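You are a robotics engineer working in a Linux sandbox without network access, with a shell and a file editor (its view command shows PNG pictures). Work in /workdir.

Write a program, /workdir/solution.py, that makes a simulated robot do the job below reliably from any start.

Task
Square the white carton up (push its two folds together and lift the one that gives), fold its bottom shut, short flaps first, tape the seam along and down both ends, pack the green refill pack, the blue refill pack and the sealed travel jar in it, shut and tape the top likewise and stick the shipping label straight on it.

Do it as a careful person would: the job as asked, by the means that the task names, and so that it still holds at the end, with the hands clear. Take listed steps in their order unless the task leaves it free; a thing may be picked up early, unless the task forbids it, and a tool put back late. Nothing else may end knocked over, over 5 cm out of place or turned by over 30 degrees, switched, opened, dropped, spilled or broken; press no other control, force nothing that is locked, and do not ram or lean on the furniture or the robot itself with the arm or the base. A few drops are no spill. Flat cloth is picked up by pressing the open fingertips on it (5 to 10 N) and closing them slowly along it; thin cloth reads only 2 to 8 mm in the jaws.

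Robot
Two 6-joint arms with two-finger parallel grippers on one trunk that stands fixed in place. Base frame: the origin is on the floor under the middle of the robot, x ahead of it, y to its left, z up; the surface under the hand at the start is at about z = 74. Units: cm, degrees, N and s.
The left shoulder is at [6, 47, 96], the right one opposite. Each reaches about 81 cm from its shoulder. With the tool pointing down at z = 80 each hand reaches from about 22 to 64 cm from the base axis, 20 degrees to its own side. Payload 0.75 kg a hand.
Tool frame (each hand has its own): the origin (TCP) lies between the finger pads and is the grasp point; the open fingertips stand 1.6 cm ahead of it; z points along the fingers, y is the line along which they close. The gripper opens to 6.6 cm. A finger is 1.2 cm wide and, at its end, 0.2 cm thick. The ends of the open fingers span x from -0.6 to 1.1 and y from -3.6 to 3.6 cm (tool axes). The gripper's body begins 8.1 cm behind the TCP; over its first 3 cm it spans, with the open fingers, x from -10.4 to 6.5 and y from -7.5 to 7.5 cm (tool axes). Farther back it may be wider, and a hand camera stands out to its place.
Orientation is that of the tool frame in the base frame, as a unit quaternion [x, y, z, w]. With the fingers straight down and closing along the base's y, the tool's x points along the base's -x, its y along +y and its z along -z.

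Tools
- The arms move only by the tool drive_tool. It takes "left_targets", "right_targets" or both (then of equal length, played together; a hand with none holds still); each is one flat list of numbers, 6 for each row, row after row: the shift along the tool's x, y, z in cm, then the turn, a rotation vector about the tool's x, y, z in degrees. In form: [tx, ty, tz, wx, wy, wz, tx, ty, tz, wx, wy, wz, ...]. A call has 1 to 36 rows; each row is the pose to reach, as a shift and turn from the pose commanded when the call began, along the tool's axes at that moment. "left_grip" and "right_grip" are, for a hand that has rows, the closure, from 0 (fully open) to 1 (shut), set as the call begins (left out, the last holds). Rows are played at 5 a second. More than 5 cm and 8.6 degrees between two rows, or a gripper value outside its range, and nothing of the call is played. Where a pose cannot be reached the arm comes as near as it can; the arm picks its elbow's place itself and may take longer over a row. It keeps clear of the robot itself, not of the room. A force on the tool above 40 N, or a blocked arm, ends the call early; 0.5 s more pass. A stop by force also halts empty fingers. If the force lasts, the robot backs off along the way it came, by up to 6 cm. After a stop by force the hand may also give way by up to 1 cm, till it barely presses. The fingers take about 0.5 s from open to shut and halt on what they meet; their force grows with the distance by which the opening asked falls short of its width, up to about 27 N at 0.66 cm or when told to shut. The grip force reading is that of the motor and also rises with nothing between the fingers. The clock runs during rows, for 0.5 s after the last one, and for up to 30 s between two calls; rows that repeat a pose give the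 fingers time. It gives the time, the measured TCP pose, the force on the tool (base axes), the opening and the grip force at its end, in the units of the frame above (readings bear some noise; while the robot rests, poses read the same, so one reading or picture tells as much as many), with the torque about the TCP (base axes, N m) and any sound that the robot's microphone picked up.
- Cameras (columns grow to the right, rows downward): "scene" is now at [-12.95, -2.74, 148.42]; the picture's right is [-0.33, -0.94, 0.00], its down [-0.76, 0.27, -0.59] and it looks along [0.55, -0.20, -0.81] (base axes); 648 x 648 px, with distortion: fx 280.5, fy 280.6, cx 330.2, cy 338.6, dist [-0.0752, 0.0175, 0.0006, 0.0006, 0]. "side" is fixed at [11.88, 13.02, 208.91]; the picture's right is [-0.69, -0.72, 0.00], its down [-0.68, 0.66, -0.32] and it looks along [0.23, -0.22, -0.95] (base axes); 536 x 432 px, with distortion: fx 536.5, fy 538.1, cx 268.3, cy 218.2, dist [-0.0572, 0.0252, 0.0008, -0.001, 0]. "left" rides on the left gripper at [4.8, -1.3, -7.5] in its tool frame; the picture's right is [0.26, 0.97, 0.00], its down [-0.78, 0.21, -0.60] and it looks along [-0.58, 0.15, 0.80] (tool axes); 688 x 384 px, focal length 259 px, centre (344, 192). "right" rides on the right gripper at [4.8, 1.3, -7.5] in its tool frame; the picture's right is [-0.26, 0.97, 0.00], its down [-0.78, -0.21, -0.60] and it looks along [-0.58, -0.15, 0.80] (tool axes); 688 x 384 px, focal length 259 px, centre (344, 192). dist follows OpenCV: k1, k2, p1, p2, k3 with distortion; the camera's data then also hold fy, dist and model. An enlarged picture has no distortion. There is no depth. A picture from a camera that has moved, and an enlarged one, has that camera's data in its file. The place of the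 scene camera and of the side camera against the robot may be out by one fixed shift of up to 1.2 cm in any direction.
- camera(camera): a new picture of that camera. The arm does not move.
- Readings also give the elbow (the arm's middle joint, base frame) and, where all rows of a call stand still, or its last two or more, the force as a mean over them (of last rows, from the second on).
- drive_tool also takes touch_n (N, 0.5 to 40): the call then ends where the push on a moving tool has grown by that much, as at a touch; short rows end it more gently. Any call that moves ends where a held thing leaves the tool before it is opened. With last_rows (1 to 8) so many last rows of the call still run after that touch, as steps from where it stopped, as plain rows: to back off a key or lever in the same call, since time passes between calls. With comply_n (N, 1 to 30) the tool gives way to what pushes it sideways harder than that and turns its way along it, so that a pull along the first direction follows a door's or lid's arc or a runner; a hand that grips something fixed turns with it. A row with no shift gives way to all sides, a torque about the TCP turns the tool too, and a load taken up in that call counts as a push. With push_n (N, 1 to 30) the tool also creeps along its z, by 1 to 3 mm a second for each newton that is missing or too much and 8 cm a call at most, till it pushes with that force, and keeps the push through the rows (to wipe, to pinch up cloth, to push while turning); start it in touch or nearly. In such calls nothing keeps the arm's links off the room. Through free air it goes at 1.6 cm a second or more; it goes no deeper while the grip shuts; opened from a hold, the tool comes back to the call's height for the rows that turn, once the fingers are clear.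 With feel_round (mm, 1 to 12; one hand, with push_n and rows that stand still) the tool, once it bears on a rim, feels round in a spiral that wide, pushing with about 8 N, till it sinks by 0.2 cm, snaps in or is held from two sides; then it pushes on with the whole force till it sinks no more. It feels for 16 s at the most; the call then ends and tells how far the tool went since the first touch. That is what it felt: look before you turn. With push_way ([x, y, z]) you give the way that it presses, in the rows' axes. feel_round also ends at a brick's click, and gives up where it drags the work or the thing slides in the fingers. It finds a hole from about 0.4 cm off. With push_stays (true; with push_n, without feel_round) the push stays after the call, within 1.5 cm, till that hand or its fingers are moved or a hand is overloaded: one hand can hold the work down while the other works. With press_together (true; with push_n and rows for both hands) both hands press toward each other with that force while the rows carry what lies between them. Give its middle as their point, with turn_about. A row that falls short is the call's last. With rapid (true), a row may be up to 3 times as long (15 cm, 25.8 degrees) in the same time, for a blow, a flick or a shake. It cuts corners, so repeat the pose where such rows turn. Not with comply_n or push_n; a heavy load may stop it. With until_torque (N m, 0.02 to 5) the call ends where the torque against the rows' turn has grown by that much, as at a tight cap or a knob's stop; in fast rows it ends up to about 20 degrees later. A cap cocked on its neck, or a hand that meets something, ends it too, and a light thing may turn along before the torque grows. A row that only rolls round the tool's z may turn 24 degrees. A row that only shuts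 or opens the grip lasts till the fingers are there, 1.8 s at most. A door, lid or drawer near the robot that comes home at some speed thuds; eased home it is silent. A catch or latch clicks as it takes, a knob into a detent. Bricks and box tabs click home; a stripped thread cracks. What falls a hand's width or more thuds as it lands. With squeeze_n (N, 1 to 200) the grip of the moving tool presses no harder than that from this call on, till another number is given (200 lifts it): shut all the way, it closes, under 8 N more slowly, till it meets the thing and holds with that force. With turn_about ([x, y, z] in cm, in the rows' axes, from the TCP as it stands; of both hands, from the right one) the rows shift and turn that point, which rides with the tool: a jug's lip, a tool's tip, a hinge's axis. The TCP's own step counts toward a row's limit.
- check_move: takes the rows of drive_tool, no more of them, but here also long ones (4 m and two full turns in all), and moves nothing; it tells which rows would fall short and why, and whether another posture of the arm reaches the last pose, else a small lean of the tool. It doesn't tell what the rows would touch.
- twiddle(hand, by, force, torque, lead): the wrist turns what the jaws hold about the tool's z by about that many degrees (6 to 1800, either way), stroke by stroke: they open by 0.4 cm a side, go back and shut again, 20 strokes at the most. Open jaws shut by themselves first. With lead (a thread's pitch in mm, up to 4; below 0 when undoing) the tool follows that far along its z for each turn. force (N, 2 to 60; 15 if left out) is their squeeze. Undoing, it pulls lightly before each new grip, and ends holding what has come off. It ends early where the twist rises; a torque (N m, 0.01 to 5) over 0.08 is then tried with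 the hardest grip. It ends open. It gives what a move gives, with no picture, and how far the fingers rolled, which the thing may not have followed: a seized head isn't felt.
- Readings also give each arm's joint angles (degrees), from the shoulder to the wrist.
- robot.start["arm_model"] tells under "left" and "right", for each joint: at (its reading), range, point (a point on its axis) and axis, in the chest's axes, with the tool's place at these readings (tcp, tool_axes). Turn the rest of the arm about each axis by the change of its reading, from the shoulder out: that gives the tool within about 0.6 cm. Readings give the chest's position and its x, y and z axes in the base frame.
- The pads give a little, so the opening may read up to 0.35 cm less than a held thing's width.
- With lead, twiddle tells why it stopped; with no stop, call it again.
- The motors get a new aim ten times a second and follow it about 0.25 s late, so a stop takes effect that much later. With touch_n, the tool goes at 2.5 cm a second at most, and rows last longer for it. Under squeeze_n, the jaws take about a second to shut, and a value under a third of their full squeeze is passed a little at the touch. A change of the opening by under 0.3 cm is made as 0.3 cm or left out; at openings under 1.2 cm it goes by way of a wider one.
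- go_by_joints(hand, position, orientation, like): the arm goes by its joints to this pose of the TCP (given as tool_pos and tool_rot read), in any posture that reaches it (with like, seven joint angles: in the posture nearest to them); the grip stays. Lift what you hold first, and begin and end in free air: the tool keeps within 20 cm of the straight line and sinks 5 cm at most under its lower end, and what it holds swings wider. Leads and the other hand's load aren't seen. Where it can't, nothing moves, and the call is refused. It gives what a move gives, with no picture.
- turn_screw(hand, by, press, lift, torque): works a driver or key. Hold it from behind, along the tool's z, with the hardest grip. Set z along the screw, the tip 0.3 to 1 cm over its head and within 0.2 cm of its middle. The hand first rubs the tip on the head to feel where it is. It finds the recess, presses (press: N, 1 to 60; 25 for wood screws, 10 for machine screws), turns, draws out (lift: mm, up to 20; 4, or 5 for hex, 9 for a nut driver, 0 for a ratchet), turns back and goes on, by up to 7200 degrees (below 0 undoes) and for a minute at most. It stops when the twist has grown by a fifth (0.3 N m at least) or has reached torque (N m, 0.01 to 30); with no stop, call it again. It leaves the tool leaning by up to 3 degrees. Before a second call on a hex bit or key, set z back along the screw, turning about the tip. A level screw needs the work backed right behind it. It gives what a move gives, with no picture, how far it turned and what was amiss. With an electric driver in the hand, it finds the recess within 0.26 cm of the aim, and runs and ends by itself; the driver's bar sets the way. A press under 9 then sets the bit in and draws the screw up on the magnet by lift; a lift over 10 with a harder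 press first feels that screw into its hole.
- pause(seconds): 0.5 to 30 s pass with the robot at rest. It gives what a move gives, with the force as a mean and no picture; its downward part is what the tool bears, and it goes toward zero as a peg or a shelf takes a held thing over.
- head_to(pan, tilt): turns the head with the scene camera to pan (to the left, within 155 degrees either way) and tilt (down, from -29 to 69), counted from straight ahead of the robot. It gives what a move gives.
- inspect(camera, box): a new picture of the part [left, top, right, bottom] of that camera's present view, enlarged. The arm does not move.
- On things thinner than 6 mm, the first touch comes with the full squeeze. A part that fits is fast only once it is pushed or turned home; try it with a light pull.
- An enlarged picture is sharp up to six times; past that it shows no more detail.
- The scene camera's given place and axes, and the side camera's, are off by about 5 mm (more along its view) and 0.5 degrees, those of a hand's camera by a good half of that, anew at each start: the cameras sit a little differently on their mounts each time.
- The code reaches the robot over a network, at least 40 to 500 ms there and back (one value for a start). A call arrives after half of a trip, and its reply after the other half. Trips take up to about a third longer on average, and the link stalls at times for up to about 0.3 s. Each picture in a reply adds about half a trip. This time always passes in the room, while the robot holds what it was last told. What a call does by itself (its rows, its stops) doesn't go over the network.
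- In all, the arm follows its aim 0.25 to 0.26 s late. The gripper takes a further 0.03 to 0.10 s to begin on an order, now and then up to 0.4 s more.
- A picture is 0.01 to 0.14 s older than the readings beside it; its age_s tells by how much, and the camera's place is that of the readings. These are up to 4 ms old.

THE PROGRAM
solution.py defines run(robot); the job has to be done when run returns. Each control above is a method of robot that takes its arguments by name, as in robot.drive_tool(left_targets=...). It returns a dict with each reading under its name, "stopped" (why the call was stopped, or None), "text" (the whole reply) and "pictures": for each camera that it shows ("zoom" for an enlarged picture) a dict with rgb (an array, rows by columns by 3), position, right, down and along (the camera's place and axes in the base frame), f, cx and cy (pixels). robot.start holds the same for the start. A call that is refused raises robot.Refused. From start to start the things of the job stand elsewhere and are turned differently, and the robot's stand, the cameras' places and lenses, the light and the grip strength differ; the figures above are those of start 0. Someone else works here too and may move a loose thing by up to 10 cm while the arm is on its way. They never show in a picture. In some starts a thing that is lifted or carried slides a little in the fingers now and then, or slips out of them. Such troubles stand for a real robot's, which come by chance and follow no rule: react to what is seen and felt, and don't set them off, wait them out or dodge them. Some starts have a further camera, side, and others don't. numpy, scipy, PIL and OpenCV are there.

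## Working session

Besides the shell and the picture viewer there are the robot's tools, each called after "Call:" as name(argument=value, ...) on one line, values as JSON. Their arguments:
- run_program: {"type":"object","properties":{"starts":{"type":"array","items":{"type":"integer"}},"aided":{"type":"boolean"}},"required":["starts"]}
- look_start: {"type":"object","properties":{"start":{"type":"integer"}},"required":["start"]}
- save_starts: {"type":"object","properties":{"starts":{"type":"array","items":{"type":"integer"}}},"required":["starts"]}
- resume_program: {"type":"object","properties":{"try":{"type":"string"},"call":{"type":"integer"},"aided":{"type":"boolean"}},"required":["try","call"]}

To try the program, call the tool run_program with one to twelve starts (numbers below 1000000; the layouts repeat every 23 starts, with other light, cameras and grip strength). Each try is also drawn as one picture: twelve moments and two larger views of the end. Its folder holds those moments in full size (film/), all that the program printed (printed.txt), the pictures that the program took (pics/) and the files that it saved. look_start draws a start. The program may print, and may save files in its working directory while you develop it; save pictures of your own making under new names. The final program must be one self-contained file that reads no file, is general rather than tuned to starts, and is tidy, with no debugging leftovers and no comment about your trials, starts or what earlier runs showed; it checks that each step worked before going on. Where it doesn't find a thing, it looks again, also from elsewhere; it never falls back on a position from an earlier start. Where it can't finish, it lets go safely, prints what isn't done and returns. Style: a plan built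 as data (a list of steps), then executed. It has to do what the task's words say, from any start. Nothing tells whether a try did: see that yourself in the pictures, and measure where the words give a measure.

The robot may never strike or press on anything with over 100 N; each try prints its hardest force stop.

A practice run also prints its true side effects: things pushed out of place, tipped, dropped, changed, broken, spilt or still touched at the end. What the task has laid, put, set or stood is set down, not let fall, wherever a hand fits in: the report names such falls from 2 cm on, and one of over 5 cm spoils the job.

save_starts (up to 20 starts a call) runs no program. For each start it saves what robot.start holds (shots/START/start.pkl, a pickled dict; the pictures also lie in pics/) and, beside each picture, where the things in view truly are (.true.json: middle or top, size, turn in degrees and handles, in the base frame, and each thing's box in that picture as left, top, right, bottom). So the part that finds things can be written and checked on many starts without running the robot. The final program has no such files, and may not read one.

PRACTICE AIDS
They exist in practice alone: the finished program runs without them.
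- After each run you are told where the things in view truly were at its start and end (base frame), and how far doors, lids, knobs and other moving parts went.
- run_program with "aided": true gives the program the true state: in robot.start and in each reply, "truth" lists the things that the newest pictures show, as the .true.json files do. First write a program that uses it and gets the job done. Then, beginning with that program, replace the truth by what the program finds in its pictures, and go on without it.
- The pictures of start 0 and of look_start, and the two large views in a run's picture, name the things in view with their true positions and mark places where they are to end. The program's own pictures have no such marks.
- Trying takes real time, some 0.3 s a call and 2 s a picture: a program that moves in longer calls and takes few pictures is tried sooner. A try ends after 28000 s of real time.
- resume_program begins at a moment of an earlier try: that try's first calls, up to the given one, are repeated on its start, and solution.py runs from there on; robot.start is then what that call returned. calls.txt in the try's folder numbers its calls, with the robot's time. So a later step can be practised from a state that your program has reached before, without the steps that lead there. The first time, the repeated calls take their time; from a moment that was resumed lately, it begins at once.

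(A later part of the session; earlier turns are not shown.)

```bash
cd /workdir && cat src/a_geo.py src/b_arm.py
```

```text
"""Square, shut, tape, pack and label a carton with two arms and the scene camera.

Lengths are in cm and angles in degrees; a pose is a 4 x 4 matrix in the base frame.
The job is the list PLAN at the end of this file.
"""
from itertools import product

import cv2
import numpy as np
from scipy.optimize import least_squares
from scipy.sparse.csgraph import dijkstra
from scipy.spatial.transform import Rotation

X, Y, Z = np.eye(3)
TABLE = 74.0


class Trouble(Exception):
    """A step did not come out as it should."""


# ---------------------------------------------------------------- geometry

def vec(*values):
    return np.array(values, float)


def unit(v):
    return np.asarray(v, float) / np.linalg.norm(v, axis=-1, keepdims=True)


def norm(v):
    return np.linalg.norm(v, axis=-1)


def cos(angle):
    return np.cos(np.radians(angle))


def sin(angle):
    return np.sin(np.radians(angle))


def atan(y, x):
    return np.degrees(np.arctan2(y, x))


def wrap(angle, period=360):
    return (angle + period / 2) % period - period / 2


def shift(*v):
    pose = np.eye(4)
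    pose[:3, 3] = np.ravel(v)
    return pose


def spin(axis, angle, at=None):
    """Turn about an axis through the point `at`; many angles give many poses."""
    x, y, z = unit(axis)
    cross = np.array([[0, -z, y, 0], [z, 0, -x, 0], [-y, x, 0, 0], [0, 0, 0, 0]])
    angle = np.asarray(angle, float)[..., None, None]
    pose = np.eye(4) + sin(angle) * cross + (1 - cos(angle)) * (cross @ cross)
    return pose if at is None else shift(at) @ pose @ shift(-np.asarray(at))


def screw(move, turn):
    """The pose with this shift and this rotation vector."""
    pose = shift(move)
    pose[:3, :3] = Rotation.from_rotvec(turn, degrees=True).as_matrix()
    return pose


def frame(point, z, y):
    """The pose at `point` with this z axis and its y axis as near to `y` as can be."""
    pose, z = shift(point), unit(z)
    x = unit(np.cross(y, z))
    pose[:3, :3] = np.column_stack([x, np.cross(z, x), z])
    return pose


def level(x, y, z, yaw):
    return shift(x, y, z) @ spin(Z, yaw)


def spot(pose):
    return np.asarray(pose)[..., :3, 3]


def heading(pose):
    return atan(pose[1, 0], pose[0, 0])


def inverse(pose):
    return np.linalg.inv(pose)


def carry(pose, points):
    return np.asarray(points, float) @ np.swapaxes(pose[..., :3, :3], -1, -2) + (
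        spot(pose) if pose.ndim == 2 else spot(pose)[..., None, :])


def turn_of(pose):
    return Rotation.from_matrix(pose[..., :3, :3]).as_rotvec(degrees=True)


def between(a, b, share):
    return shift(share * (spot(b) - spot(a))) @ a @ screw(0 * Z, share * turn_of(inverse(a) @ b))


def strides(a, b, step, turn):
    """How many rows it takes from one pose to another."""
    return max(norm(spot(b) - spot(a)) / step, norm(turn_of(inverse(a) @ b)) / turn)


def corners(half):
    return np.array(list(product(*[(-h, h) for h in half])), float)


def box_gap(box, balls):
    """The gap between a box (pose, half sizes) and balls (x, y, z, radius)."""
    pose, half = box
    over = np.abs((balls[..., :3] - spot(pose)) @ pose[:3, :3]) - half
    return norm(np.maximum(over, 0)) + np.minimum(over.max(-1), 0) - balls[..., 3]


# ---------------------------------------------------------------- arms

UPPER, BEND, FORE, HAND = 30.594, 11.31, 30.0, 19.97
JOINT_LOW = vec(-175, -104, 2, -175, 8, -175)
JOINT_HIGH = vec(175, 70, 178, 175, 126, 175)
REACH = 59.0
FLANGE = frame(HAND * X, X, Y)
TIP, OPEN = vec(0.35, 0, 1.6), 6.6
PLATFORM = (shift(-15, 0, 78), vec(30, 70, 5.3))
MAST = (shift(-15, 0, 115), vec(6, 6, 40))
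FINGER_BALLS = [(0.3, 0.2, 1.0, 0.6), (0, 0.5, -1.2, 1.3), (0, 1.0, -4.6, 2.6)]
BODY_BALLS = [(0, y, -8.9, 2.6) for y in (-5.5, -2, 2, 5.5)] + [
    (-0.4, 0, -12, 3), (-5, 0, -12.5, 1.8), (-8.2, 0, -12.4, 3.1), (0, 0, -16, 3.6), (0, 0, -20, 4)]


def tool(tip, z, y):
    """The pose with the middle of the fingertips at `tip`, pointing along z, closing along y."""
    return frame(tip, z, y) @ shift(-TIP)


def rolled(way, angle):
    """The same way with the hand rolled about its fingertips."""
    return np.asarray(way) @ spin(Z, angle, TIP)


def either(way, swings=(0,)):
    """A way with both rolls of the hand, and swung about the upright through the fingertips."""
    ways = [[spin(Z, swing, carry(pose, TIP)) @ pose for pose in way] for swing in swings]
    return np.array([rolled(way, roll) for way in ways for roll in (0, 180)])


class Arm:
    """One arm, always in the posture with the elbow up and the wrist bent forward."""

    def __init__(self, name):
        self.name = name
        self.side = 1 if name == 'left' else -1
        self.shoulder = vec(6, 47 * self.side, 96)
        self.zero = np.zeros(9)            # errors of the joint readings, then of the mount
        self.sag = np.zeros(6)             # by how much the joints stay off their command
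        self.load = np.zeros((0, 4))       # balls around what the hand carries, in tool axes
        self.read = self.sent = None       # measured and commanded pose, as the motors have them
        self.gap, self.force, self.adrift = OPEN, 0 * Z, False

    def chain(self, q):
        """The elbow's place and the tool's pose at these joint angles."""
        q = np.moveaxis(q, -1, 0)
        elbow = shift(self.shoulder) @ spin(Z, q[0]) @ spin(Y, q[1] + BEND) @ shift(UPPER * Z)
        wrist = elbow @ spin(Y, q[2] - BEND - 90) @ shift(FORE * X)
        return spot(elbow), wrist @ spin(X, q[3]) @ spin(Y, q[4]) @ spin(X, q[5]) @ FLANGE

    def wrist(self, pose):
        return spot(pose) - HAND * pose[..., :3, 2] - self.shoulder

    def joints(self, pose):
        pose = np.asarray(pose)
        x, y, z = np.moveaxis(self.wrist(pose), -1, 0)
        fold = (x * x + y * y + z * z - UPPER ** 2 - FORE ** 2) / (2 * UPPER * FORE)
        fold = np.degrees(np.arccos(np.clip(fold, -1, 1)))
        lift = atan(np.hypot(x, y), z) - atan(FORE * sin(fold), UPPER + FORE * cos(fold))
        m = spin(Y, 90 - lift - fold) @ spin(Z, -atan(y, x)) @ pose @ inverse(FLANGE)
        return np.stack([atan(y, x), lift - BEND, fold + BEND, atan(m[..., 1, 0], -m[..., 2, 0]),
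                         np.degrees(np.arccos(np.clip(m[..., 0, 0], -1, 1))),
                         atan(m[..., 0, 1], m[..., 0, 2])], -1)

    def true(self, read, zero=None):
        zero = self.zero if zero is None else zero
        return shift(zero[6:]) @ self.chain(self.joints(read) + zero[:6])[1]

    def to_send(self, pose):
        return self.chain(self.joints(shift(-self.zero[6:]) @ pose) - self.zero[:6] - self.sag)[1]

    @property
    def pose(self):
        return self.true(self.read)

    @property
    def aim(self):
        return self.true(self.sent, self.zero + np.r_[self.sag, 0, 0, 0])

    @property
    def lag(self):
        """The shift that makes up for how far the hand trails its command."""
        return shift(spot(self.aim) - spot(self.pose))

    def pushing(self, way, force):
        """The options of a move that keeps pushing this way."""
        return dict(push_n=force, push_way=(unit(way) @ self.aim[:3, :3]).tolist())

    def ease(self, poses):
        """How far inside its reach and joint limits (4 degrees to the cm) the arm is at each pose."""
        poses = np.asarray(poses)
        q = self.joints(poses)
        limits = np.minimum(q - JOINT_LOW, JOINT_HIGH - q).min(-1) / 4
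        return np.minimum(limits, REACH - norm(self.wrist(poses)))

    def passes(self, a, b):
        """Whether the arm can go straight from one pose to the other."""
        poses = np.array([between(a, b, share) for share in np.linspace(0, 1, 12)])
        return self.ease(poses).min() > 0 and np.abs(np.diff(self.joints(poses), axis=0)).max() < 40

    def balls(self, poses, gap=None):
        """Balls around the fingers, the hand, its load and the forearm."""
        poses = np.asarray(poses)
        gap = self.gap if gap is None else gap
        own = np.array([(x, s * (y + gap / 2), z, r) for x, y, z, r in FINGER_BALLS for s in (-1, 1)]
                       + BODY_BALLS + [(5.1, -1.3 * self.side, -7.6, 1.6)] + list(self.load))
        hand = carry(poses, own[:, :3])
        wrist = (self.wrist(poses) + self.shoulder)[..., None, :]
        elbow = self.chain(self.joints(poses))[0][..., None, :]
        places = np.concatenate([hand, wrist + (elbow - wrist) * np.linspace(0.2, 1, 5)[:, None]], -2)
        radii = np.broadcast_to(np.r_[own[:, 3], [4.0] * 5][:, None], places.shape[:-1] + (1,))
        return np.concatenate([places, radii], -1)


def ball_gap(these, those):
    """The least gap between two sets of balls."""
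    apart = norm(these[..., :, None, :3] - those[..., None, :, :3])
    return (apart - these[..., :, None, 3] - those[..., None, :, 3]).min((-1, -2))


class Driver:
    """Moves the two arms along lines, and through free air around the things on the table."""

    def __init__(self, robot):
        self.robot = robot
        self.left, self.right = self.arms = Arm('left'), Arm('right')
        self.blocks = {}                   # name -> box that the arms keep clear of
        self.heard = ''
        self.note(robot.start)
        for arm in self.arms:
            arm.sent, arm.adrift = arm.read, True

    def other(self, arm):
        return self.right if arm is self.left else self.left

    def note(self, reply):
        self.reply = reply
        self.heard += ' '.join(line for line in reply.get('text', '').split('\n') if 'heard' in line)
        for arm in self.arms:
            arm.read = shift(reply[arm.name + '_tool_pos'])
            arm.read[:3, :3] = Rotation.from_quat(reply[arm.name + '_tool_rot']).as_matrix()
            arm.gap = reply[arm.name + '_width']
            arm.force = np.array(reply[arm.name + '_contact_force'])

    def play(self, paths, gaps=None, **options):
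        """Play rows of poses, {arm: poses}; tells whether they all ran."""
        count = max(map(len, paths.values()))
        for arm, path in paths.items():
            if arm.ease(path).min() < -1.2:
                raise Trouble(f'the {arm.name} arm cannot reach far enough')
        paths = {arm: arm.to_send(np.array(list(path) + [path[-1]] * (count - len(path))))
                 for arm, path in paths.items()}
        for arm, gap in (gaps or {}).items():
            options[arm.name + '_grip'] = float(np.clip(1 - gap / OPEN, 0, 1))
        for first in range(0, count, 36):
            for arm, path in paths.items():
                rows = inverse(arm.sent) @ path[first:first + 36]
                options[arm.name + '_targets'] = np.hstack([spot(rows), turn_of(rows)]).ravel().tolist()
            self.note(self.robot.drive_tool(**options))
            short = bool(self.reply['stopped']) or 'out of reach' in self.reply['text']
            for arm, path in paths.items():
                arm.sent = arm.chain(arm.joints(arm.read) - arm.sag)[1] if short else path[first:first + 36][-1]
                arm.adrift |= short or 'push_n' in options
            if short:
                return False
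        return True

    def lines(self, ways, gaps=None, step=2.0, turn=6.0, rest=1, **options):
        """Move in straight lines through the poses of {arm: poses}, both arms in step."""
        ways = {arm: [arm.aim] + list(np.reshape(way, (-1, 4, 4))) for arm, way in ways.items()}
        paths = {arm: [] for arm in ways}
        for i in range(1, min(map(len, ways.values()))):
            count = 1 + int(max(strides(way[i - 1], way[i], step, turn) for way in ways.values()))
            for arm, way in ways.items():
                paths[arm] += [between(way[i - 1], way[i], (k + 1) / count) for k in range(count)]
        return self.play({arm: path + path[-1:] * rest for arm, path in paths.items()}, gaps, **options)

    def line(self, arm, way, gap=None, **options):
        return self.lines({arm: way}, None if gap is None else {arm: gap}, **options)

    def nudge(self, arm, move, **options):
        return self.line(arm, shift(move) @ arm.aim, **options)

    def grip(self, arm, gap, squeeze=200):
        self.line(arm, arm.aim, gap, rest=3 if squeeze == 200 else 6, squeeze_n=squeeze)
        return arm.gap

    def settle(self, arm, goal, within=0.2, axes=(1, 1, 1), **options):
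        """Take up the sag and the lag of the soft joints."""
        for _ in range(3):
            miss = (spot(goal) - spot(arm.pose)) * axes
            if norm(miss) < within or norm(miss) > 4.5:
                break
            self.nudge(arm, miss, **options)

    def room(self, arm, poses, skip=(), gap=None, at_work=False):
        """The least gap between the arm, at each pose, and what it must not touch.

        At work the fingers may touch the table, the hand may come close to it, and the other arm is left out.
        """
        balls = arm.balls(poses, gap)
        boxes = [PLATFORM, MAST] + [box for name, box in self.blocks.items() if name not in skip]
        gaps = [box_gap(box, balls).min(-1) for box in boxes]
        gaps.append(((balls[..., 2] - balls[..., 3])[..., 6 * at_work:].min(-1) - TABLE) * (5 if at_work else 1))
        if not at_work:
            gaps.append(ball_gap(balls, self.other(arm).balls(self.other(arm).pose)) - 1)
        return np.min(gaps, 0)

    def merit(self, arm, ways, skip=(), gap=OPEN):
        """The margin that the arm has all along each way of key poses."""
        ways = np.asarray(ways)
        merit = arm.ease(ways).min(-1)
        if ways.shape[-3] > 1:
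            merit = np.where(np.abs(np.diff(arm.joints(ways), axis=-2)).max((-1, -2)) > 150, -20.0, merit)
        merit, hopeful = np.array(merit), merit > -3
        merit[hopeful] = np.minimum(merit[hopeful], self.room(arm, ways[hopeful], skip, gap, True).min(-1))
        return merit

    def choose(self, arm, ways, skip=(), gap=OPEN):
        """The best of several ways to do one thing; of nearly equal ones, the first."""
        merit = np.minimum(self.merit(arm, ways, skip, gap), 4)
        return np.asarray(ways)[np.argmax(merit > merit.max() - 0.5)]

    def route(self, arm, goal, gap, upright):
        """Poses that lead clear of everything to the goal: the shortest way through a road map."""
        rng = np.random.default_rng(0)
        ends = np.array([arm.aim, goal])
        near = np.minimum(self.room(arm, ends, gap=gap) - 0.3, 2.5)

        def leg(a, b):
            share = np.linspace(0, 1, 3 + int(np.abs(q[a] - q[b]).max() / 2.5))
            if upright:
                return np.array([between(nodes[a], nodes[b], s) for s in share])
            return arm.chain(q[a] + np.outer(share, q[b] - q[a]))[1]

        def free(poses):
            needs = [n + 0.4 * norm(spot(poses) - spot(end)) + 0.05 * norm(turn_of(inverse(end) @ poses))
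                     for n, end in zip(near, ends)]
            needed = np.minimum(np.minimum(*needs), 2.5)
            return (self.room(arm, poses, gap=gap) >= needed) & (arm.ease(poses) > -1)

        nodes = list(ends) + [shift(0, 0, up) @ end @ shift(0, 0, -back) for end in ends
                              for up in (0, 5, 10, 16, 24) for back in (0, 6, 12) if up or back]
        nodes += [shift(rng.normal((-3, 4 * arm.side, 12), 9)) @ between(*ends, rng.random())
                  for _ in range(120)]
        nodes = np.array(nodes)
        nodes = nodes[free(nodes) | (np.arange(len(nodes)) < 2)]
        q = arm.joints(nodes)
        cost = 2 + norm(spot(nodes)[:, None] - spot(nodes)) + 0.15 * norm(q[:, None] - q)
        legs = {}
        for _ in range(600):
            before = dijkstra(cost, indices=0, return_predecessors=True)[1]
            if before[1] < 0:
                break
            way = [1]
            while way[0]:
                way.insert(0, before[way[0]])
            for a, b in zip(way, way[1:]):
                if (a, b) not in legs:
                    legs[a, b] = poses = leg(a, b)
                    if not free(poses).all() or np.abs(np.diff(arm.joints(poses), axis=0)).max() > 40:
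                        cost[a, b] = cost[b, a] = 0
                        break
            else:
                return np.concatenate([legs[pair] for pair in zip(way, way[1:])])
        raise Trouble(f'no free way for the {arm.name} arm')

    def travel(self, arm, goal, gap=None, upright=False, step=4.0, turn=7.5):
        """Go through free air; `upright` keeps a load from being tipped on the way."""
        if arm.ease(goal) < -1:
            raise Trouble(f'the {arm.name} arm cannot reach far enough')
        poses = self.route(arm, goal, max(arm.gap, gap or 0), upright)
        length = np.r_[0, np.cumsum([strides(a, b, step, turn) + 1e-6 for a, b in zip(poses, poses[1:])])]
        marks = np.interp(np.linspace(0, length[-1], 2 + int(length[-1]))[1:], length, np.arange(len(poses)))
        path = [between(poses[int(m)], poses[min(int(m) + 1, len(poses) - 1)], m % 1) for m in marks]
        if not self.play({arm: path + path[-1:]}, None if gap is None else {arm: gap}):
            raise Trouble(f'the {arm.name} arm was stopped on its way')
        if arm.adrift:
            self.note(self.robot.go_by_joints(
                hand=arm.name, position=spot(arm.sent).tolist(), like=self.reply[arm.name + '_joint angles'],
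                orientation=Rotation.from_matrix(arm.sent[:3, :3]).as_quat().tolist()))
            arm.adrift = False

    def park(self, arm, gap=None):
        self.travel(arm, frame((22, 52 if arm is self.left else -70, 108), -Z, Y), gap)
```

```bash
cd /workdir && cat src/c_eye.py src/d_fit.py
```

```text
# ---------------------------------------------------------------- the scene camera

FINGER_END = np.array([*product((-0.17, 0.85), (0, 0.15), [1.6]), *product((-1.25, 1.4), (0.28, 1.5), [-1.4])])


class View:
    """One enlarged picture, with the camera's place corrected by `fix`."""

    def __init__(self, picture, fix):
        self.picture = picture
        self.rgb = np.asarray(picture['rgb'], np.float32)
        self.grey = self.rgb.mean(2)
        self.focal = vec(picture['f'], picture.get('fy', picture['f']))
        self.centre = vec(picture['cx'], picture['cy'])
        self.mend(fix)

    def mend(self, fix):
        given = np.column_stack([self.picture[axis] for axis in ('right', 'down', 'along')])
        self.axes = screw(0 * Z, fix[3:])[:3, :3] @ given
        self.eye = self.picture['position'] + fix[:3]

    def pixel(self, points):
        local = (np.asarray(points) - self.eye) @ self.axes
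        return local[..., :2] / local[..., 2:] * self.focal + self.centre

    def scale(self, point):
        """Pixels to the cm at this point."""
        return self.focal[0] / ((point - self.eye) @ self.axes[:, 2])

    def ground(self, pixels, z):
        """Where these pixels lie on the level plane at height z."""
        flat = (np.asarray(pixels) - self.centre) / self.focal
        rays = np.concatenate([flat, np.ones_like(flat[..., :1])], -1) @ self.axes.T
        return self.eye + rays * (z - self.eye[2]) / rays[..., 2:]

    def at(self, pixels, image=None):
        """The picture's values at these pixels; NaN outside it."""
        image = self.rgb if image is None else image
        flat = np.asarray(pixels, np.float32).reshape(-1, 2)
        grid = np.resize(flat, (len(flat) // 512 + 1, 512, 2))
        values = cv2.remap(image, grid, None, cv2.INTER_LINEAR, borderValue=(np.nan,) * 4)
        return values.reshape(-1, *image.shape[2:])[:len(flat)].reshape(np.shape(pixels)[:-1] + image.shape[2:])

    def hidden(self, points, balls):
        """Whether balls stand between the camera and each point."""
        rays, middles = np.asarray(points) - self.eye, balls[:, :3] - self.eye
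        along = unit(rays) @ middles.T
        aside = (middles ** 2).sum(1) - along ** 2
        return ((aside < balls[:, 3] ** 2) & (along < norm(rays)[..., None] + balls[:, 3])).any(-1)


class Eye:
    def __init__(self, robot):
        self.robot = robot
        self.fix = np.zeros(6)
        robot.head_to(pan=-10, tilt=50)
        self.whole = View(robot.camera(camera='scene')['pictures']['scene'], self.fix)

    def look(self, point, half):
        """An enlarged picture that spans `half` to each side of the point."""
        size = vec(*self.whole.grey.shape[::-1])
        radius = np.clip(half * self.whole.scale(point), size.min() / 12, size.min() / 2)
        middle = np.clip(self.whole.pixel(point), radius, size - radius)
        box = [int(v) for v in (*(middle - radius), *(middle + radius))]
        return View(self.robot.inspect(camera='scene', box=box)['pictures']['zoom'], self.fix)

    def look_from(self, arm):
        """A picture from the camera on this hand."""
        picture = self.robot.camera(camera=arm.name)['pictures'][arm.name]
        error = arm.pose @ inverse(arm.read)
        return View(picture, np.r_[carry(error, picture['position']) - picture['position'], turn_of(error)])

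    def mend(self, fix):
        self.fix = fix
        self.whole.mend(fix)


def finger_end(pose, gap, side):
    return carry(pose, (FINGER_END + gap / 2 * Y) * vec(1, side, 1))


def find_finger(view, end, radius):
    """The pixel of a fingertip, by the dark wedge of the finger's end; None where it isn't clear."""
    wedge = view.pixel(end)
    tip, root, scale = wedge[:4].mean(0), wedge[4:].mean(0), view.scale(end[0])
    half = int(3.6 * scale)
    inside = np.zeros((2 * half + 1,) * 2, np.uint8)
    cv2.fillConvexPoly(inside, cv2.convexHull(np.int32((wedge - tip + half) * 16)), 1, shift=4)
    depth = cv2.distanceTransform(inside, cv2.DIST_L2, 5) - cv2.distanceTransform(1 - inside, cv2.DIST_L2, 5)
    grid = np.dstack(np.meshgrid(*[np.arange(-half, half + 1)] * 2))
    band = (np.abs(depth) < 0.3 * scale) & (grid @ (root - tip) < 0.7 * norm(root - tip) ** 2)
    dark, light = band & (depth > 0), band & (depth < 0)
    kernel = np.float32(light / light.sum() - dark / dark.sum())
    bright = np.percentile(view.grey, 85)
    match = cv2.filter2D(np.clip((view.grey / bright - 0.4) / 0.2, 0, 1), -1, kernel)
    rows, columns = np.indices(match.shape)
    match[np.hypot(columns - tip[0], rows - tip[1]) > radius * scale] = 0
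    top = np.maximum(match - match.max() + 0.03, 0)
    if match.max() < 0.7:
        return None
    return vec((top * columns).sum(), (top * rows).sum()) / top.sum()


class Calibration:
    """Finds the camera's true place and the joints' zero errors from sightings of the fingertips."""

    DOUBT = np.r_[[0.9] * 3, [0.4] * 3, np.tile([0.7, 0.35, 0.35, 2.5, 2, 3.5, 0.25, 0.25, 0.2], 2)]

    def __init__(self, driver, eye):
        self.driver, self.eye = driver, eye
        self.errors = np.zeros(24)
        self.sightings, self.touches = [], []

    @staticmethod
    def zero(errors, arm):
        return errors[6:15] if arm.side > 0 else errors[15:]

    def tips(self, errors, view, arm, reads, gap):
        view.mend(errors[:6])
        ends = [finger_end(np.eye(4), gap, side)[:4].mean(0) for side in (-1, 1)]
        return view.pixel(carry(arm.true(reads, self.zero(errors, arm)), ends))

    def misses(self, errors):
        return np.array([(self.tips(errors, view, arm, read, gap)[k] - pixel) / view.scale(spot(read))
                         for view, arm, read, gap, k, pixel in self.sightings])

    def solve(self):
        def residuals(errors):
            miss = self.misses(errors).ravel() / 0.07
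            heights = [carry(arm.true(read, self.zero(errors, arm)), TIP)[2] - TABLE for arm, read in self.touches]
            return np.r_[miss / (1 + (miss / 2.5) ** 2) ** 0.25, np.array(heights) / 0.08, errors / self.DOUBT]
        self.errors = least_squares(residuals, self.errors, diff_step=1e-4, x_scale=self.DOUBT).x
        self.eye.mend(self.errors[:6])
        for arm in self.driver.arms:
            arm.zero = self.zero(self.errors, arm)

    def poses(self, arm, backdrop, count):
        """Poses that show both fingertips before a light ground and tell the most."""
        rng, poses = np.random.default_rng(1), []
        light = cv2.erode(cv2.medianBlur(backdrop.grey, 5), np.ones((13, 13)))
        for _ in range(1500):
            tip = rng.uniform((22, -15, 86), (52, 35, 106)) if arm.side > 0 else rng.uniform((22, -55, 86), (52, 5, 108))
            pose = shift(tip) @ spin(Z, rng.uniform(-130, 40) * arm.side) @ spin(Y, rng.uniform(100, 200))
            poses.append(pose @ spin(Z, rng.uniform(0, 360)) @ shift(-TIP))
        poses = np.array(poses)
        poses = poses[(arm.ease(poses) > 2) & (self.driver.room(arm, poses, gap=OPEN) > 2.5)]
        good = []
        for pose, balls in zip(poses, arm.balls(poses, OPEN)):
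            tips = carry(pose, [(0, -3.3, 0.8), (0, 3.3, 0.8)])
            sight = np.abs(unit(tips[0] - backdrop.eye) @ pose[:3, :3])
            good.append(sight[2] < 0.65 and sight[1] < 0.75
                        and not backdrop.hidden(tips, balls[6:] + vec(0, 0, 0, 2)).any()
                        and (backdrop.at(backdrop.pixel(tips), light) > 0.55 * np.percentile(light, 85)).all())
        poses = poses[np.array(good)]
        base = self.tips(0 * self.DOUBT, backdrop, arm, poses, OPEN)
        slopes = np.stack([self.tips(0.1 * step, backdrop, arm, poses, OPEN) - base
                           for step in np.diag(self.DOUBT)], -1).reshape(len(poses), 4, -1)
        slopes = slopes / (0.1 * 0.07 * backdrop.scale(spot(poses))[:, None, None])
        known, chosen = np.eye(24), []
        for _ in range(count):
            gains = np.linalg.slogdet(np.eye(4) + slopes @ np.linalg.inv(known) @ slopes.transpose(0, 2, 1))[1]
            gains[chosen] = -1
            chosen.append(gains.argmax())
            known += slopes[chosen[-1]].T @ slopes[chosen[-1]]
        return sorted(poses[chosen], key=lambda pose: arm.joints(pose)[5])

    def sight(self, arm):
        view = self.eye.look(spot(arm.pose), 13)
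        for k, side in enumerate((-1, 1)):
            pixel = find_finger(view, finger_end(arm.pose, arm.gap, side), 2.5)
            if pixel is not None:
                self.sightings.append((view, arm, arm.read, arm.gap, k, pixel))


# ---------------------------------------------------------------- fitting models to a picture
# A model is an array of probes (x, y, z, tangent x, y, z, kind, weight). Each says what should show at
# its place: an edge along the tangent, or a colour.

EDGE, BUSY, GREEN, BLUE, YELLOW, TAN, DARK, LIGHT, MASKED = 0, *range(8, 16)
BLURS = (1.0, 0.35, 0.11)


def probes(points, kind, weight=1.0, tangents=0.0):
    rows = np.zeros(np.shape(points)[:-1] + (8,))
    rows[..., :3], rows[..., 3:6], rows[..., 6], rows[..., 7] = points, tangents, kind, weight
    return rows


def stroke(a, b, count, weight=1.0):
    a, b = np.asarray(a, float)[..., None, :], np.asarray(b, float)[..., None, :]
    return probes(a + (b - a) * ((np.arange(count) + 0.5) / count)[:, None], EDGE, weight, unit(b - a))


def outline(points, weight=1.0):
    points = np.asarray(points, float)
    return np.concatenate([stroke(a, b, 1 + int(norm(b - a) / 0.8), weight)
                           for a, b in zip(points, np.roll(points, -1, 0))])


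def ring(x, y, z, radius, kind, weight=1.0, arc=(0, 360)):
    angles = np.linspace(*arc, 4 + int(radius * abs(arc[1] - arc[0]) / 50), endpoint=False)
    spokes = np.stack([cos(angles), sin(angles), 0 * angles], -1)
    return probes(vec(x, y, z) + radius * spokes, kind, weight, np.cross(Z, spokes))


def patch(xs, ys, z, kind, weight=1.0):
    return probes(np.array(list(product(xs, ys, [z])), float), kind, weight)


def rectangle(x, y, z):
    return [(x, y, z), (-x, y, z), (-x, -y, z), (x, -y, z)]


def posed(poses, model):
    """The model's probes at each of these poses."""
    moved = carry(poses, model[..., :3])
    return np.concatenate([moved, model[..., 3:6] @ np.swapaxes(poses[..., :3, :3], -1, -2),
                           np.broadcast_to(model[..., 6:], moved.shape[:-1] + (2,))], -1)


def levels(params, z):
    """Level poses at height z from rows that begin with x, y and yaw."""
    poses = spin(Z, params[..., 2])
    poses[..., :2, 3], poses[..., 2, 3] = params[..., :2], z
    return poses


class Features:
    """Maps of a picture's edges and colours, without the arms, at three degrees of blur."""

    def __init__(self, view, point, balls, white):
        self.view, scale = view, view.scale(point)
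        rgb = cv2.GaussianBlur(view.rgb, (0, 0), 1.0)
        hue, colour, value = cv2.split(cv2.cvtColor(np.float32(rgb / white), cv2.COLOR_RGB2HSV))
        arms = np.zeros(value.shape, np.uint8)
        for ball in balls[(balls[:, :3] - view.eye) @ view.axes[:, 2] > balls[:, 3] + 1]:
            cv2.circle(arms, np.int32(view.pixel(ball[:3])).tolist(), int((ball[3] + 1.2) * view.scale(ball[:3])), 1, -1)
        arms = cv2.dilate(arms & (value < 0.55) & (colour < 0.35), np.ones((7, 7), np.uint8))

        def tinted(low, high, least):
            return (hue > low) & (hue < high) & (colour > least) & (value > 0.15)

        edges = self.edges(rgb) * (1 - arms)
        colours = np.float32([tinted(80, 165, 0.3), tinted(190, 240, 0.33), tinted(38, 62, 0.45), tinted(8, 38, 0.38),
                              value < 0.6, (value > 0.85) & (colour < 0.2)]) * (1 - arms)
        self.maps = []
        for blur in BLURS:
            sigma = max(blur * scale, 1.0)
            maps = [self.blurred(edge, sigma) * sigma * 2.5 for edge in (*edges, edges.max(0))]
            maps += [self.blurred(layer, sigma * 0.6) for layer in (*colours, np.float32(arms))]
            maps = np.uint8(np.clip(maps, 0, 1) * 255)
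            maps[:, [0, -1]] = maps[:, :, [0, -1]] = 0
            maps[MASKED, [0, -1]] = maps[MASKED, :, [0, -1]] = 255
            self.maps.append(maps)

    @staticmethod
    def blurred(image, sigma):
        if sigma < 3:
            return cv2.GaussianBlur(image, (0, 0), sigma)
        small = cv2.resize(image, None, fx=1 / 3, fy=1 / 3, interpolation=cv2.INTER_AREA)
        return cv2.resize(cv2.GaussianBlur(small, (0, 0), sigma / 3), image.shape[::-1])

    @staticmethod
    def edges(rgb):
        """Thin edges, sorted into eight directions."""
        mix = np.float32([[0.33, 0.34, 0.33], [0.25, 0, -0.25], [-0.15, 0.3, -0.15]])
        logs = np.log(rgb + 25) @ mix.T
        across, down = cv2.Sobel(logs, -1, 1, 0) / 8, cv2.Sobel(logs, -1, 0, 1) / 8
        strongest = np.hypot(across, down).argmax(2)[..., None]
        across, down = (np.take_along_axis(slope, strongest, 2)[..., 0] for slope in (across, down))
        strength = np.hypot(across, down) + 1e-9
        rows, columns = np.indices(strength.shape, np.float32)
        crest = np.all([strength >= cv2.remap(strength, columns + k * across / strength, rows + k * down / strength,
                                              cv2.INTER_LINEAR) for k in (-1, 1)], 0)
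        weight = crest * np.clip((strength / np.median(strength) - 2) / 3, 0, 1)
        angle = atan(across, -down)
        return np.float32([weight * np.maximum(cos(2 * (angle - 22.5 * k)), 0) ** 3 for k in range(8)])

    def values(self, model, blur=2, kind=None):
        pixels = self.view.pixel(model[..., :3])
        if kind is None:
            way = self.view.pixel(model[..., :3] + 0.2 * model[..., 3:6]) - pixels
            kind = np.where(model[..., 6] == EDGE, np.rint(atan(way[..., 1], way[..., 0]) / 22.5) % 8, model[..., 6])
        maps = self.maps[blur]
        pixels = np.clip(np.rint(pixels), 0, vec(*maps.shape[:0:-1]) - 1).astype(int)
        return maps[np.asarray(kind, int), pixels[..., 1], pixels[..., 0]] / 255

    def score(self, model, blur):
        return (self.values(model, blur) * model[..., 7]).sum(-1)

    def quality(self, model):
        """The share of the model that the picture bears out, of all that the arms leave in view."""
        weight = np.maximum(model[:, 7], 0)
        return self.score(model, 2) / max(weight @ (1 - self.values(model, 2, MASKED)), 0.4 * weight.sum())

    def fit(self, model, start, spread, steps):
        """The parameters, within start +- spread, at which model(parameters) fits best.

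        `steps` are the changes that move the model by about 1 cm; the first three are searched together.
        """
        rng = np.random.default_rng(0)
        start, spread, steps = (np.asarray(v, float) for v in (start, spread, steps))

        def ranked(cloud, blur):
            cloud = np.clip(cloud, start - spread, start + spread)
            scores = np.concatenate([self.score(model(part), blur) for part in np.array_split(cloud, 1 + len(cloud) // 800)])
            return cloud[np.argsort(-scores)]

        def refined(best, stages):
            for blur, width in stages:
                if width > 0.3:
                    for k in range(3, len(start)):
                        scan = np.linspace(-1, 1, 3 + int(8 * spread[k] / steps[k])) * spread[k] + start[k] - best[k]
                        best = ranked(best + np.outer(scan, np.eye(len(start))[k]), blur)[0]
                jumps = rng.normal(size=(120, len(start))) * (rng.random((120, len(start))) < max(0.5, 2.5 / len(start)))
                best = ranked(best + jumps * steps * width * (np.arange(120) > 0)[:, None], blur)[0]
            return best

        count = int(np.clip(np.prod(1 + 1.5 * spread[:3] / steps[:3]), 100, 30000))
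        cloud = start + spread * rng.uniform(-1, 1, (count, len(start))) * (np.arange(len(start)) < 3)
        cloud, seeds = ranked(cloud, 0), [start]
        while len(seeds) < 7 and len(cloud):
            seeds.append(cloud[0])
            cloud = cloud[norm((cloud - cloud[0]) / steps) > 2.5]
        rough = [refined(seed, ((0, 0.6), (1, 0.5), (1, 0.25), (2, 0.15))) for seed in seeds]
        return refined(ranked(np.array(rough), 2)[0], ((1, 0.31), (2, 0.15), (2, 0.08), (2, 0.05)))
```

```bash
cd /workdir && cat src/d_model.py src/e_sight.py
```

```text
# ---------------------------------------------------------------- the things

END, SIDE = 11.175, 7.675          # from the carton's middle to the middle of its end and side walls
WALL, FLAP, CARD = 6.05, 7.6, 0.35  # half the walls' height, the flaps' length, the card's thickness
ON_FLAPS, ON_BOTTOM = TABLE + 2 * WALL + FLAP, TABLE + 2 * WALL + CARD / 2
GOODS = {'green pack': vec(5.75, 2.6, 2), 'blue pack': vec(5.75, 2.6, 2), 'jar': vec(2.8, 2.8, 5.1)}
FEEDER, LABEL = vec(6, 6, 3.7), vec(5.7, 3.8, 0)

# The gun's axes: x runs from the handle to the nose, y toward the roll; the origin is in the roller.
GUN_GRIP, GUN_HEIGHT = vec(-23.0, 3.8, 0), 2.9
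GUN_BALLS = np.array([(-27.5, 3.8, 0, 2.2), (-19, 3.8, 0, 2.2), (-10.5, 6.2, 0, 6), (-4, 2.5, 0, 3.2), (0, 0, 0, 2.6)])


def tube_balls(shears):
    """Balls along the rims of the lying carton, from the middle of the wall that it lies on."""
    return np.array([(x + up * 2 * SIDE * cos(shear), y, 0.5 + up * 2 * SIDE * sin(shear), 0.3)
                     for shear, x, y, up in product(shears, np.linspace(-END, END, 5), (-13.6, -7, 0, 7, 13.6),
                                                    (0, 0.33, 0.67, 1))])


def box_balls(half, middle=(0, 0, 0)):
    """Small balls all over a box."""
    grid = product(*[np.linspace(-h, h, 2 + int(h / 2.5)) for h in half])
    return np.array([(*(np.array(point) + middle), 0.3) for point in grid])


def placed(pose, balls):
    points = carry(pose, balls[:, :3])
    return np.concatenate([points, np.broadcast_to(balls[:, 3:], points.shape[:-1] + (1,))], -1)


def pack_model(colour):
    return np.concatenate([outline(rectangle(*GOODS['green pack'])),
                           patch((-5.4, -4, -2.3), (-2.2, -1.2, 1.2, 2.2), 2, colour, 2),
                           patch((-1.4, 0.5, 3, 5.4), (-2.3, 0, 2.3), 2, LIGHT)])


GOODS_MODELS = {
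    'green pack': pack_model(GREEN), 'blue pack': pack_model(BLUE),
    'jar': np.concatenate([ring(0, 0, 5.1, 0.4, YELLOW, 2), ring(0, 0, 5.1, 1.05, YELLOW, 2), ring(0, 0, 5.1, 1.3, EDGE),
                           ring(0, 0, 5.1, 1.8, TAN), ring(0, 0, 5.1, 2.85, EDGE, 0.5)])}
LABEL_MODEL = np.concatenate([outline(rectangle(*LABEL)), patch(np.linspace(-5.3, 5.3, 8), (-3.5, 3.5), 0, LIGHT, 1.5),
                              patch(np.linspace(-3, 6.4, 8), (-4.5, 4.5), 0, DARK, 1.5),
                              patch([6.4], (-3, -1, 1, 3), 0, DARK, 1.5)])
LYING_GUN_MODEL = np.concatenate([
    ring(-10.55, 6.2, 2.5, 5.4, EDGE), ring(-10.55, 6.2, 2.5, 3.7, EDGE), ring(-10.55, 6.2, 2.5, 4.6, TAN),
    ring(-10.55, 6.2, 2.5, 2.6, BLUE), ring(0, 0, 2.7, 1.2, EDGE, 2), ring(0, 0, 2.7, 0.7, DARK, 2),
    patch(np.linspace(-29, -17.5, 10), (3.2, 4.4), 1.5, BLUE, 1.5),
    patch(np.linspace(-29, -19, 8), (1.8, 7.2), 1.5, BLUE, -1)])


def carton_panels(shear, upper, lower):
    """The corner and the two sides of each wall and flap, about the carton's middle.

    `upper` and `lower` are the angles of the left, right, near and far flap at each end.
    """
    along = 11 * X + np.zeros(np.shape(shear) + (3,))
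    across = 7.5 * np.stack([cos(shear), sin(shear), 0 * shear], -1)
    panels = []
    for k, (middle, half) in enumerate(((-along, across), (along, -across), (-across, -along), (across, along))):
        out = np.cross(Z, unit(half))
        middle, reach = middle + out * CARD / 2, WALL - 0.4 * (k < 2)
        panels.append((middle - half - reach * Z, 2 * half, 2 * reach * Z + 0 * half))
        half = half - 0.3 * unit(half)
        for up, angles in ((Z, upper), (-Z, lower)):
            angle = np.asarray(angles)[..., k, None]
            panels.append((middle - half + reach * up, 2 * half, FLAP * (up * cos(angle) - out * sin(angle))))
    return np.moveaxis(np.array(panels), (0, 1), (-3, -2))


def carton_layout():
    """The carton's probes: on which panel each lies, where, along which of its sides, its kind and weight."""
    rows = []
    for panel in range(12):
        count, wall = (7 if panel < 6 else 10), panel % 3 == 0
        for s in (np.arange(count) + 0.5) / count:
            rows += [] if wall else [(panel, s, 0, 1, EDGE, 0.6), (panel, s, 1, 1, EDGE, 1.2)]
        for t in (np.arange(7 if wall else 4) + 0.5) / (7 if wall else 4):
            rows += [(panel, s, t, 2, EDGE, 1) for s in ((0,) if wall else (0, 1))]
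        rows += [(panel, s, t, 1, BUSY, -0.7) for s in (0.2, 0.4, 0.6, 0.8) for t in (0.33, 0.67)]
    return np.array(rows)


CARTON_LAYOUT = carton_layout()


def carton_model(panels, layout=CARTON_LAYOUT):
    own = panels[..., layout[:, 0].astype(int), :, :]
    points = own[..., 0, :] + layout[:, 1:2] * own[..., 1, :] + layout[:, 2:3] * own[..., 2, :]
    return probes(points, layout[:, 4], layout[:, 5], unit(np.where(layout[:, 3:4] == 1, own[..., 1, :], own[..., 2, :])))


def in_view(points, eye, panels):
    """Whether no panel stands between the eye and each point."""
    rays = unit(eye - points)[:, None, :, None] + np.zeros((len(panels), 1, 1))
    sides = np.broadcast_to(np.swapaxes(panels[:, 1:], 1, 2), rays.shape[:-1] + (2,))
    offsets = (points[:, None] - panels[:, 0])[..., None]
    s, t, distance = np.moveaxis(np.linalg.solve(np.concatenate([sides, -rays], -1), offsets)[..., 0], -1, 0)
    return ~((np.abs(s - 0.5) < 0.52) & (np.abs(t - 0.5) < 0.52) & (distance > 0.45)).any(1)


# ---------------------------------------------------------------- seeing the things

class Sight:
    """Knows where the things are. Each see_ method looks anew and tells whether the thing has moved."""

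    def __init__(self, robot):
        self.driver, self.eye = Driver(robot), Eye(robot)
        self.calibration = Calibration(self.driver, self.eye)
        self.goods, self.shear = {}, 2

    def features(self, point, half=None, hand=None):
        """Of the scene camera's picture about a point, or of the picture from a hand."""
        balls = np.concatenate([arm.balls(arm.pose) for arm in self.driver.arms])
        if hand is None:
            return Features(self.eye.look(point, half), point, balls, self.white)
        view = self.eye.look_from(hand)
        grey = (view.grey > 0.45 * np.percentile(view.grey, 95)) & (np.ptp(view.rgb, axis=2) < 0.25 * view.grey)
        return Features(view, point, balls, np.percentile(view.rgb[grey], 35, axis=0))

    @staticmethod
    def locate(features, model, pose, spread):
        """Fit a rigid model that lies level, near this pose."""
        z, size = pose[2, 3], norm(model[:, :2]).mean()
        found = features.fit(lambda params: posed(levels(params, z), model),
                             (*spot(pose)[:2], heading(pose)), spread, (1, 1, 50 / size))
        return levels(found, z), features.quality(posed(levels(found, z), model))

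    def find(self, name, model, pose, spreads, least):
        """Look for a thing ever more widely about this pose, and then closely where it seems to be."""
        size = norm(model[:, :2]).max()
        for spread in spreads:
            found, quality = self.locate(self.features(spot(pose), max(spread[:2]) + size), model, pose, spread)
            if max(spread[:2]) > 15:
                found, quality = self.locate(self.features(spot(found), 4 + size), model, found, (3, 3, min(15, spread[2])))
            if quality > least:
                return found
        raise Trouble(f'the {name} is not to be seen')

    def see_table(self):
        """The table's colour, which stands for white, and its front edge."""
        view = self.eye.look(vec(40, -10, TABLE), 50)
        xs = np.arange(16, 38, 0.2)
        grid = np.dstack(np.broadcast_arrays(xs, np.arange(-60, 38.0)[:, None], TABLE))
        rgb = view.at(view.pixel(grid))
        self.white = np.nanmedian(rgb[:, xs > 32], (0, 1))
        profile = np.nanmedian(rgb.mean(2), axis=0)
        self.edge = xs[2 + np.argmax(profile[4:] - profile[:-4])]

    def see_all(self):
        self.see_table()
        blocks, middle = self.driver.blocks, self.edge + 18
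        for name, half in GOODS.items():
            self.goods.setdefault(name, level(middle, 10, TABLE + half[2], 0))
            self.see_item(name, (24, 32))
        self.set_label(self.find('label', LABEL_MODEL, level(middle + 10, 8, TABLE + 7.5, 0), [(20, 22, 45)], 0.6))
        self.gun = level(middle + 15, -62, TABLE + GUN_HEIGHT, 0)
        self.see_gun((24, 24, 45))
        self.flat = level(middle, -18, TABLE, -80)
        self.see_lying((18, 18, 32))
        far = carry(self.flat, [(-END, 14, 0), (26, 14, 0)])
        front = max(min(far[:, 0].max() + 1, 62), self.edge + 38)
        blocks['leaflet'] = (shift(front + 15, far[:, 1].mean(), 87), vec(15, 26, 14))
        blocks.pop('unseen', None)

    def set_label(self, label):
        self.label = label
        self.driver.blocks.update(feeder=(label @ shift(2.6, 0, -3.8), FEEDER), label=(label, LABEL - 0.7))

    def set_item(self, name, pose):
        self.goods[name] = pose
        self.driver.blocks[name] = (pose, GOODS[name])

    def see_item(self, name, reach=(12, 12)):
        old, turn = self.goods[name], 0 if name == 'jar' else 180
        new = self.find(name, GOODS_MODELS[name], old, [(*reach, turn), (35, 40, turn)], 0.55)
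        self.set_item(name, new @ spin(Z, 180 * round(wrap(heading(old) - heading(new)) / 180)))
        return strides(old, self.goods[name], 0.5, 6) > 1

    def see_item_from(self, arm, name):
        """Tells whether the item lies under the hand."""
        old = self.goods[name]
        new, self.quality = self.locate(self.features(spot(old), hand=arm), GOODS_MODELS[name], old,
                                        (2, 2, 0 if name == 'jar' else 15))
        if self.quality > 0.42:
            self.set_item(name, new)
        return self.quality > 0.42

    def see_gun(self, spread=(12, 12, 40)):
        old = self.gun
        self.gun = self.find('tape gun', LYING_GUN_MODEL, old, [spread, (30, 30, 60)], 0.5)
        self.driver.blocks['gun'] = (self.gun @ shift(-14, 5, 0), vec(15.5, 6.7, GUN_HEIGHT))
        return strides(old, self.gun, 0.5, 3) > 1

    def fit_carton(self, features, shape, start, spread, steps):
        """Fit the carton; shape(parameters) gives its pose and its panels."""
        for _ in range(2):
            pose, panels = shape(np.asarray(start, float))
            shown = in_view(carton_model(panels)[:, :3], carry(inverse(pose), features.view.eye), panels)

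            def model(params, layout=CARTON_LAYOUT[shown]):
                poses, panels = shape(params)
                return posed(poses, carton_model(panels, layout))

            start = features.fit(model, start, spread, steps)
            spread = np.minimum(spread, np.asarray(steps) * 1.5)
        return start, features.quality(model(start))

    def set_lying(self, flat, shear):
        self.flat, self.shear = flat, shear
        lean, height = SIDE * cos(shear), SIDE * sin(shear) + CARD / 2
        self.driver.blocks['carton'] = (flat @ shift(lean, 0, height), vec(END + abs(lean) + 0.2, WALL + FLAP, height))

    @staticmethod
    def lying_shape(params):
        shear = params[..., 3]
        middle = spin(X, 90 + 0 * shear)
        middle[..., 0, 3], middle[..., 2, 3] = 7.5 * cos(shear), CARD + 7.5 * sin(shear)
        return levels(params, TABLE) @ middle, carton_panels(shear, np.zeros(4), np.zeros(4))

    def see_lying(self, spread=(11, 11, 25), give=0):
        """`give` is by how much the walls' angle may have changed."""
        old = self.flat
        features = self.features(carry(old, (7.5 * cos(self.shear), 0, 7.5 * sin(self.shear))), 18 + max(spread[:2]))
        found, self.quality = self.fit_carton(features, self.lying_shape, (*spot(old)[:2], heading(old), self.shear),
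                                              (*spread, give), (1, 1, 4, 4))
        if self.quality < 0.25:
            raise Trouble('the carton is not to be seen')
        self.set_lying(levels(found, TABLE), found[3])
        return strides(old, self.flat, 1, 4) > 1

    def set_standing(self, top):
        self.top = top
        height = FLAP * max(cos(self.flaps).max(), 0.05)
        self.driver.blocks['carton'] = (top @ shift(0, 0, height - 14), vec(END + 0.5, SIDE + 0.5, 14))

    def standing_shape(self, params):
        lower = np.full(4, 0 if self.top[2, 3] > ON_BOTTOM + 1 else 90)
        return levels(params, self.top[2, 3] - WALL), carton_panels(params[..., 3], params[..., 4:], lower)

    def see_standing(self, spread=(11, 11, 25), give=(30, 30, 30, 30)):
        """`give` is by how much the angles of the left, right, near and far flap may have changed."""
        old = self.top
        features = self.features(carry(old, -3 * Z), 19 + max(spread[:2]))
        found, self.quality = self.fit_carton(
            features, self.standing_shape, (*spot(old)[:2], heading(old), self.shear, *self.flaps),
            (*spread, 12 * (self.shear != 90), *give), (1, 1, 4, 6, 8, 8, 8, 8))
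        if self.quality < 0.25:
            raise Trouble('the carton is not to be seen')
        self.shear, self.flaps = found[3], found[4:]
        self.set_standing(levels(found, old[2, 3]))
        return strides(old, self.top, 1, 4) > 1
```

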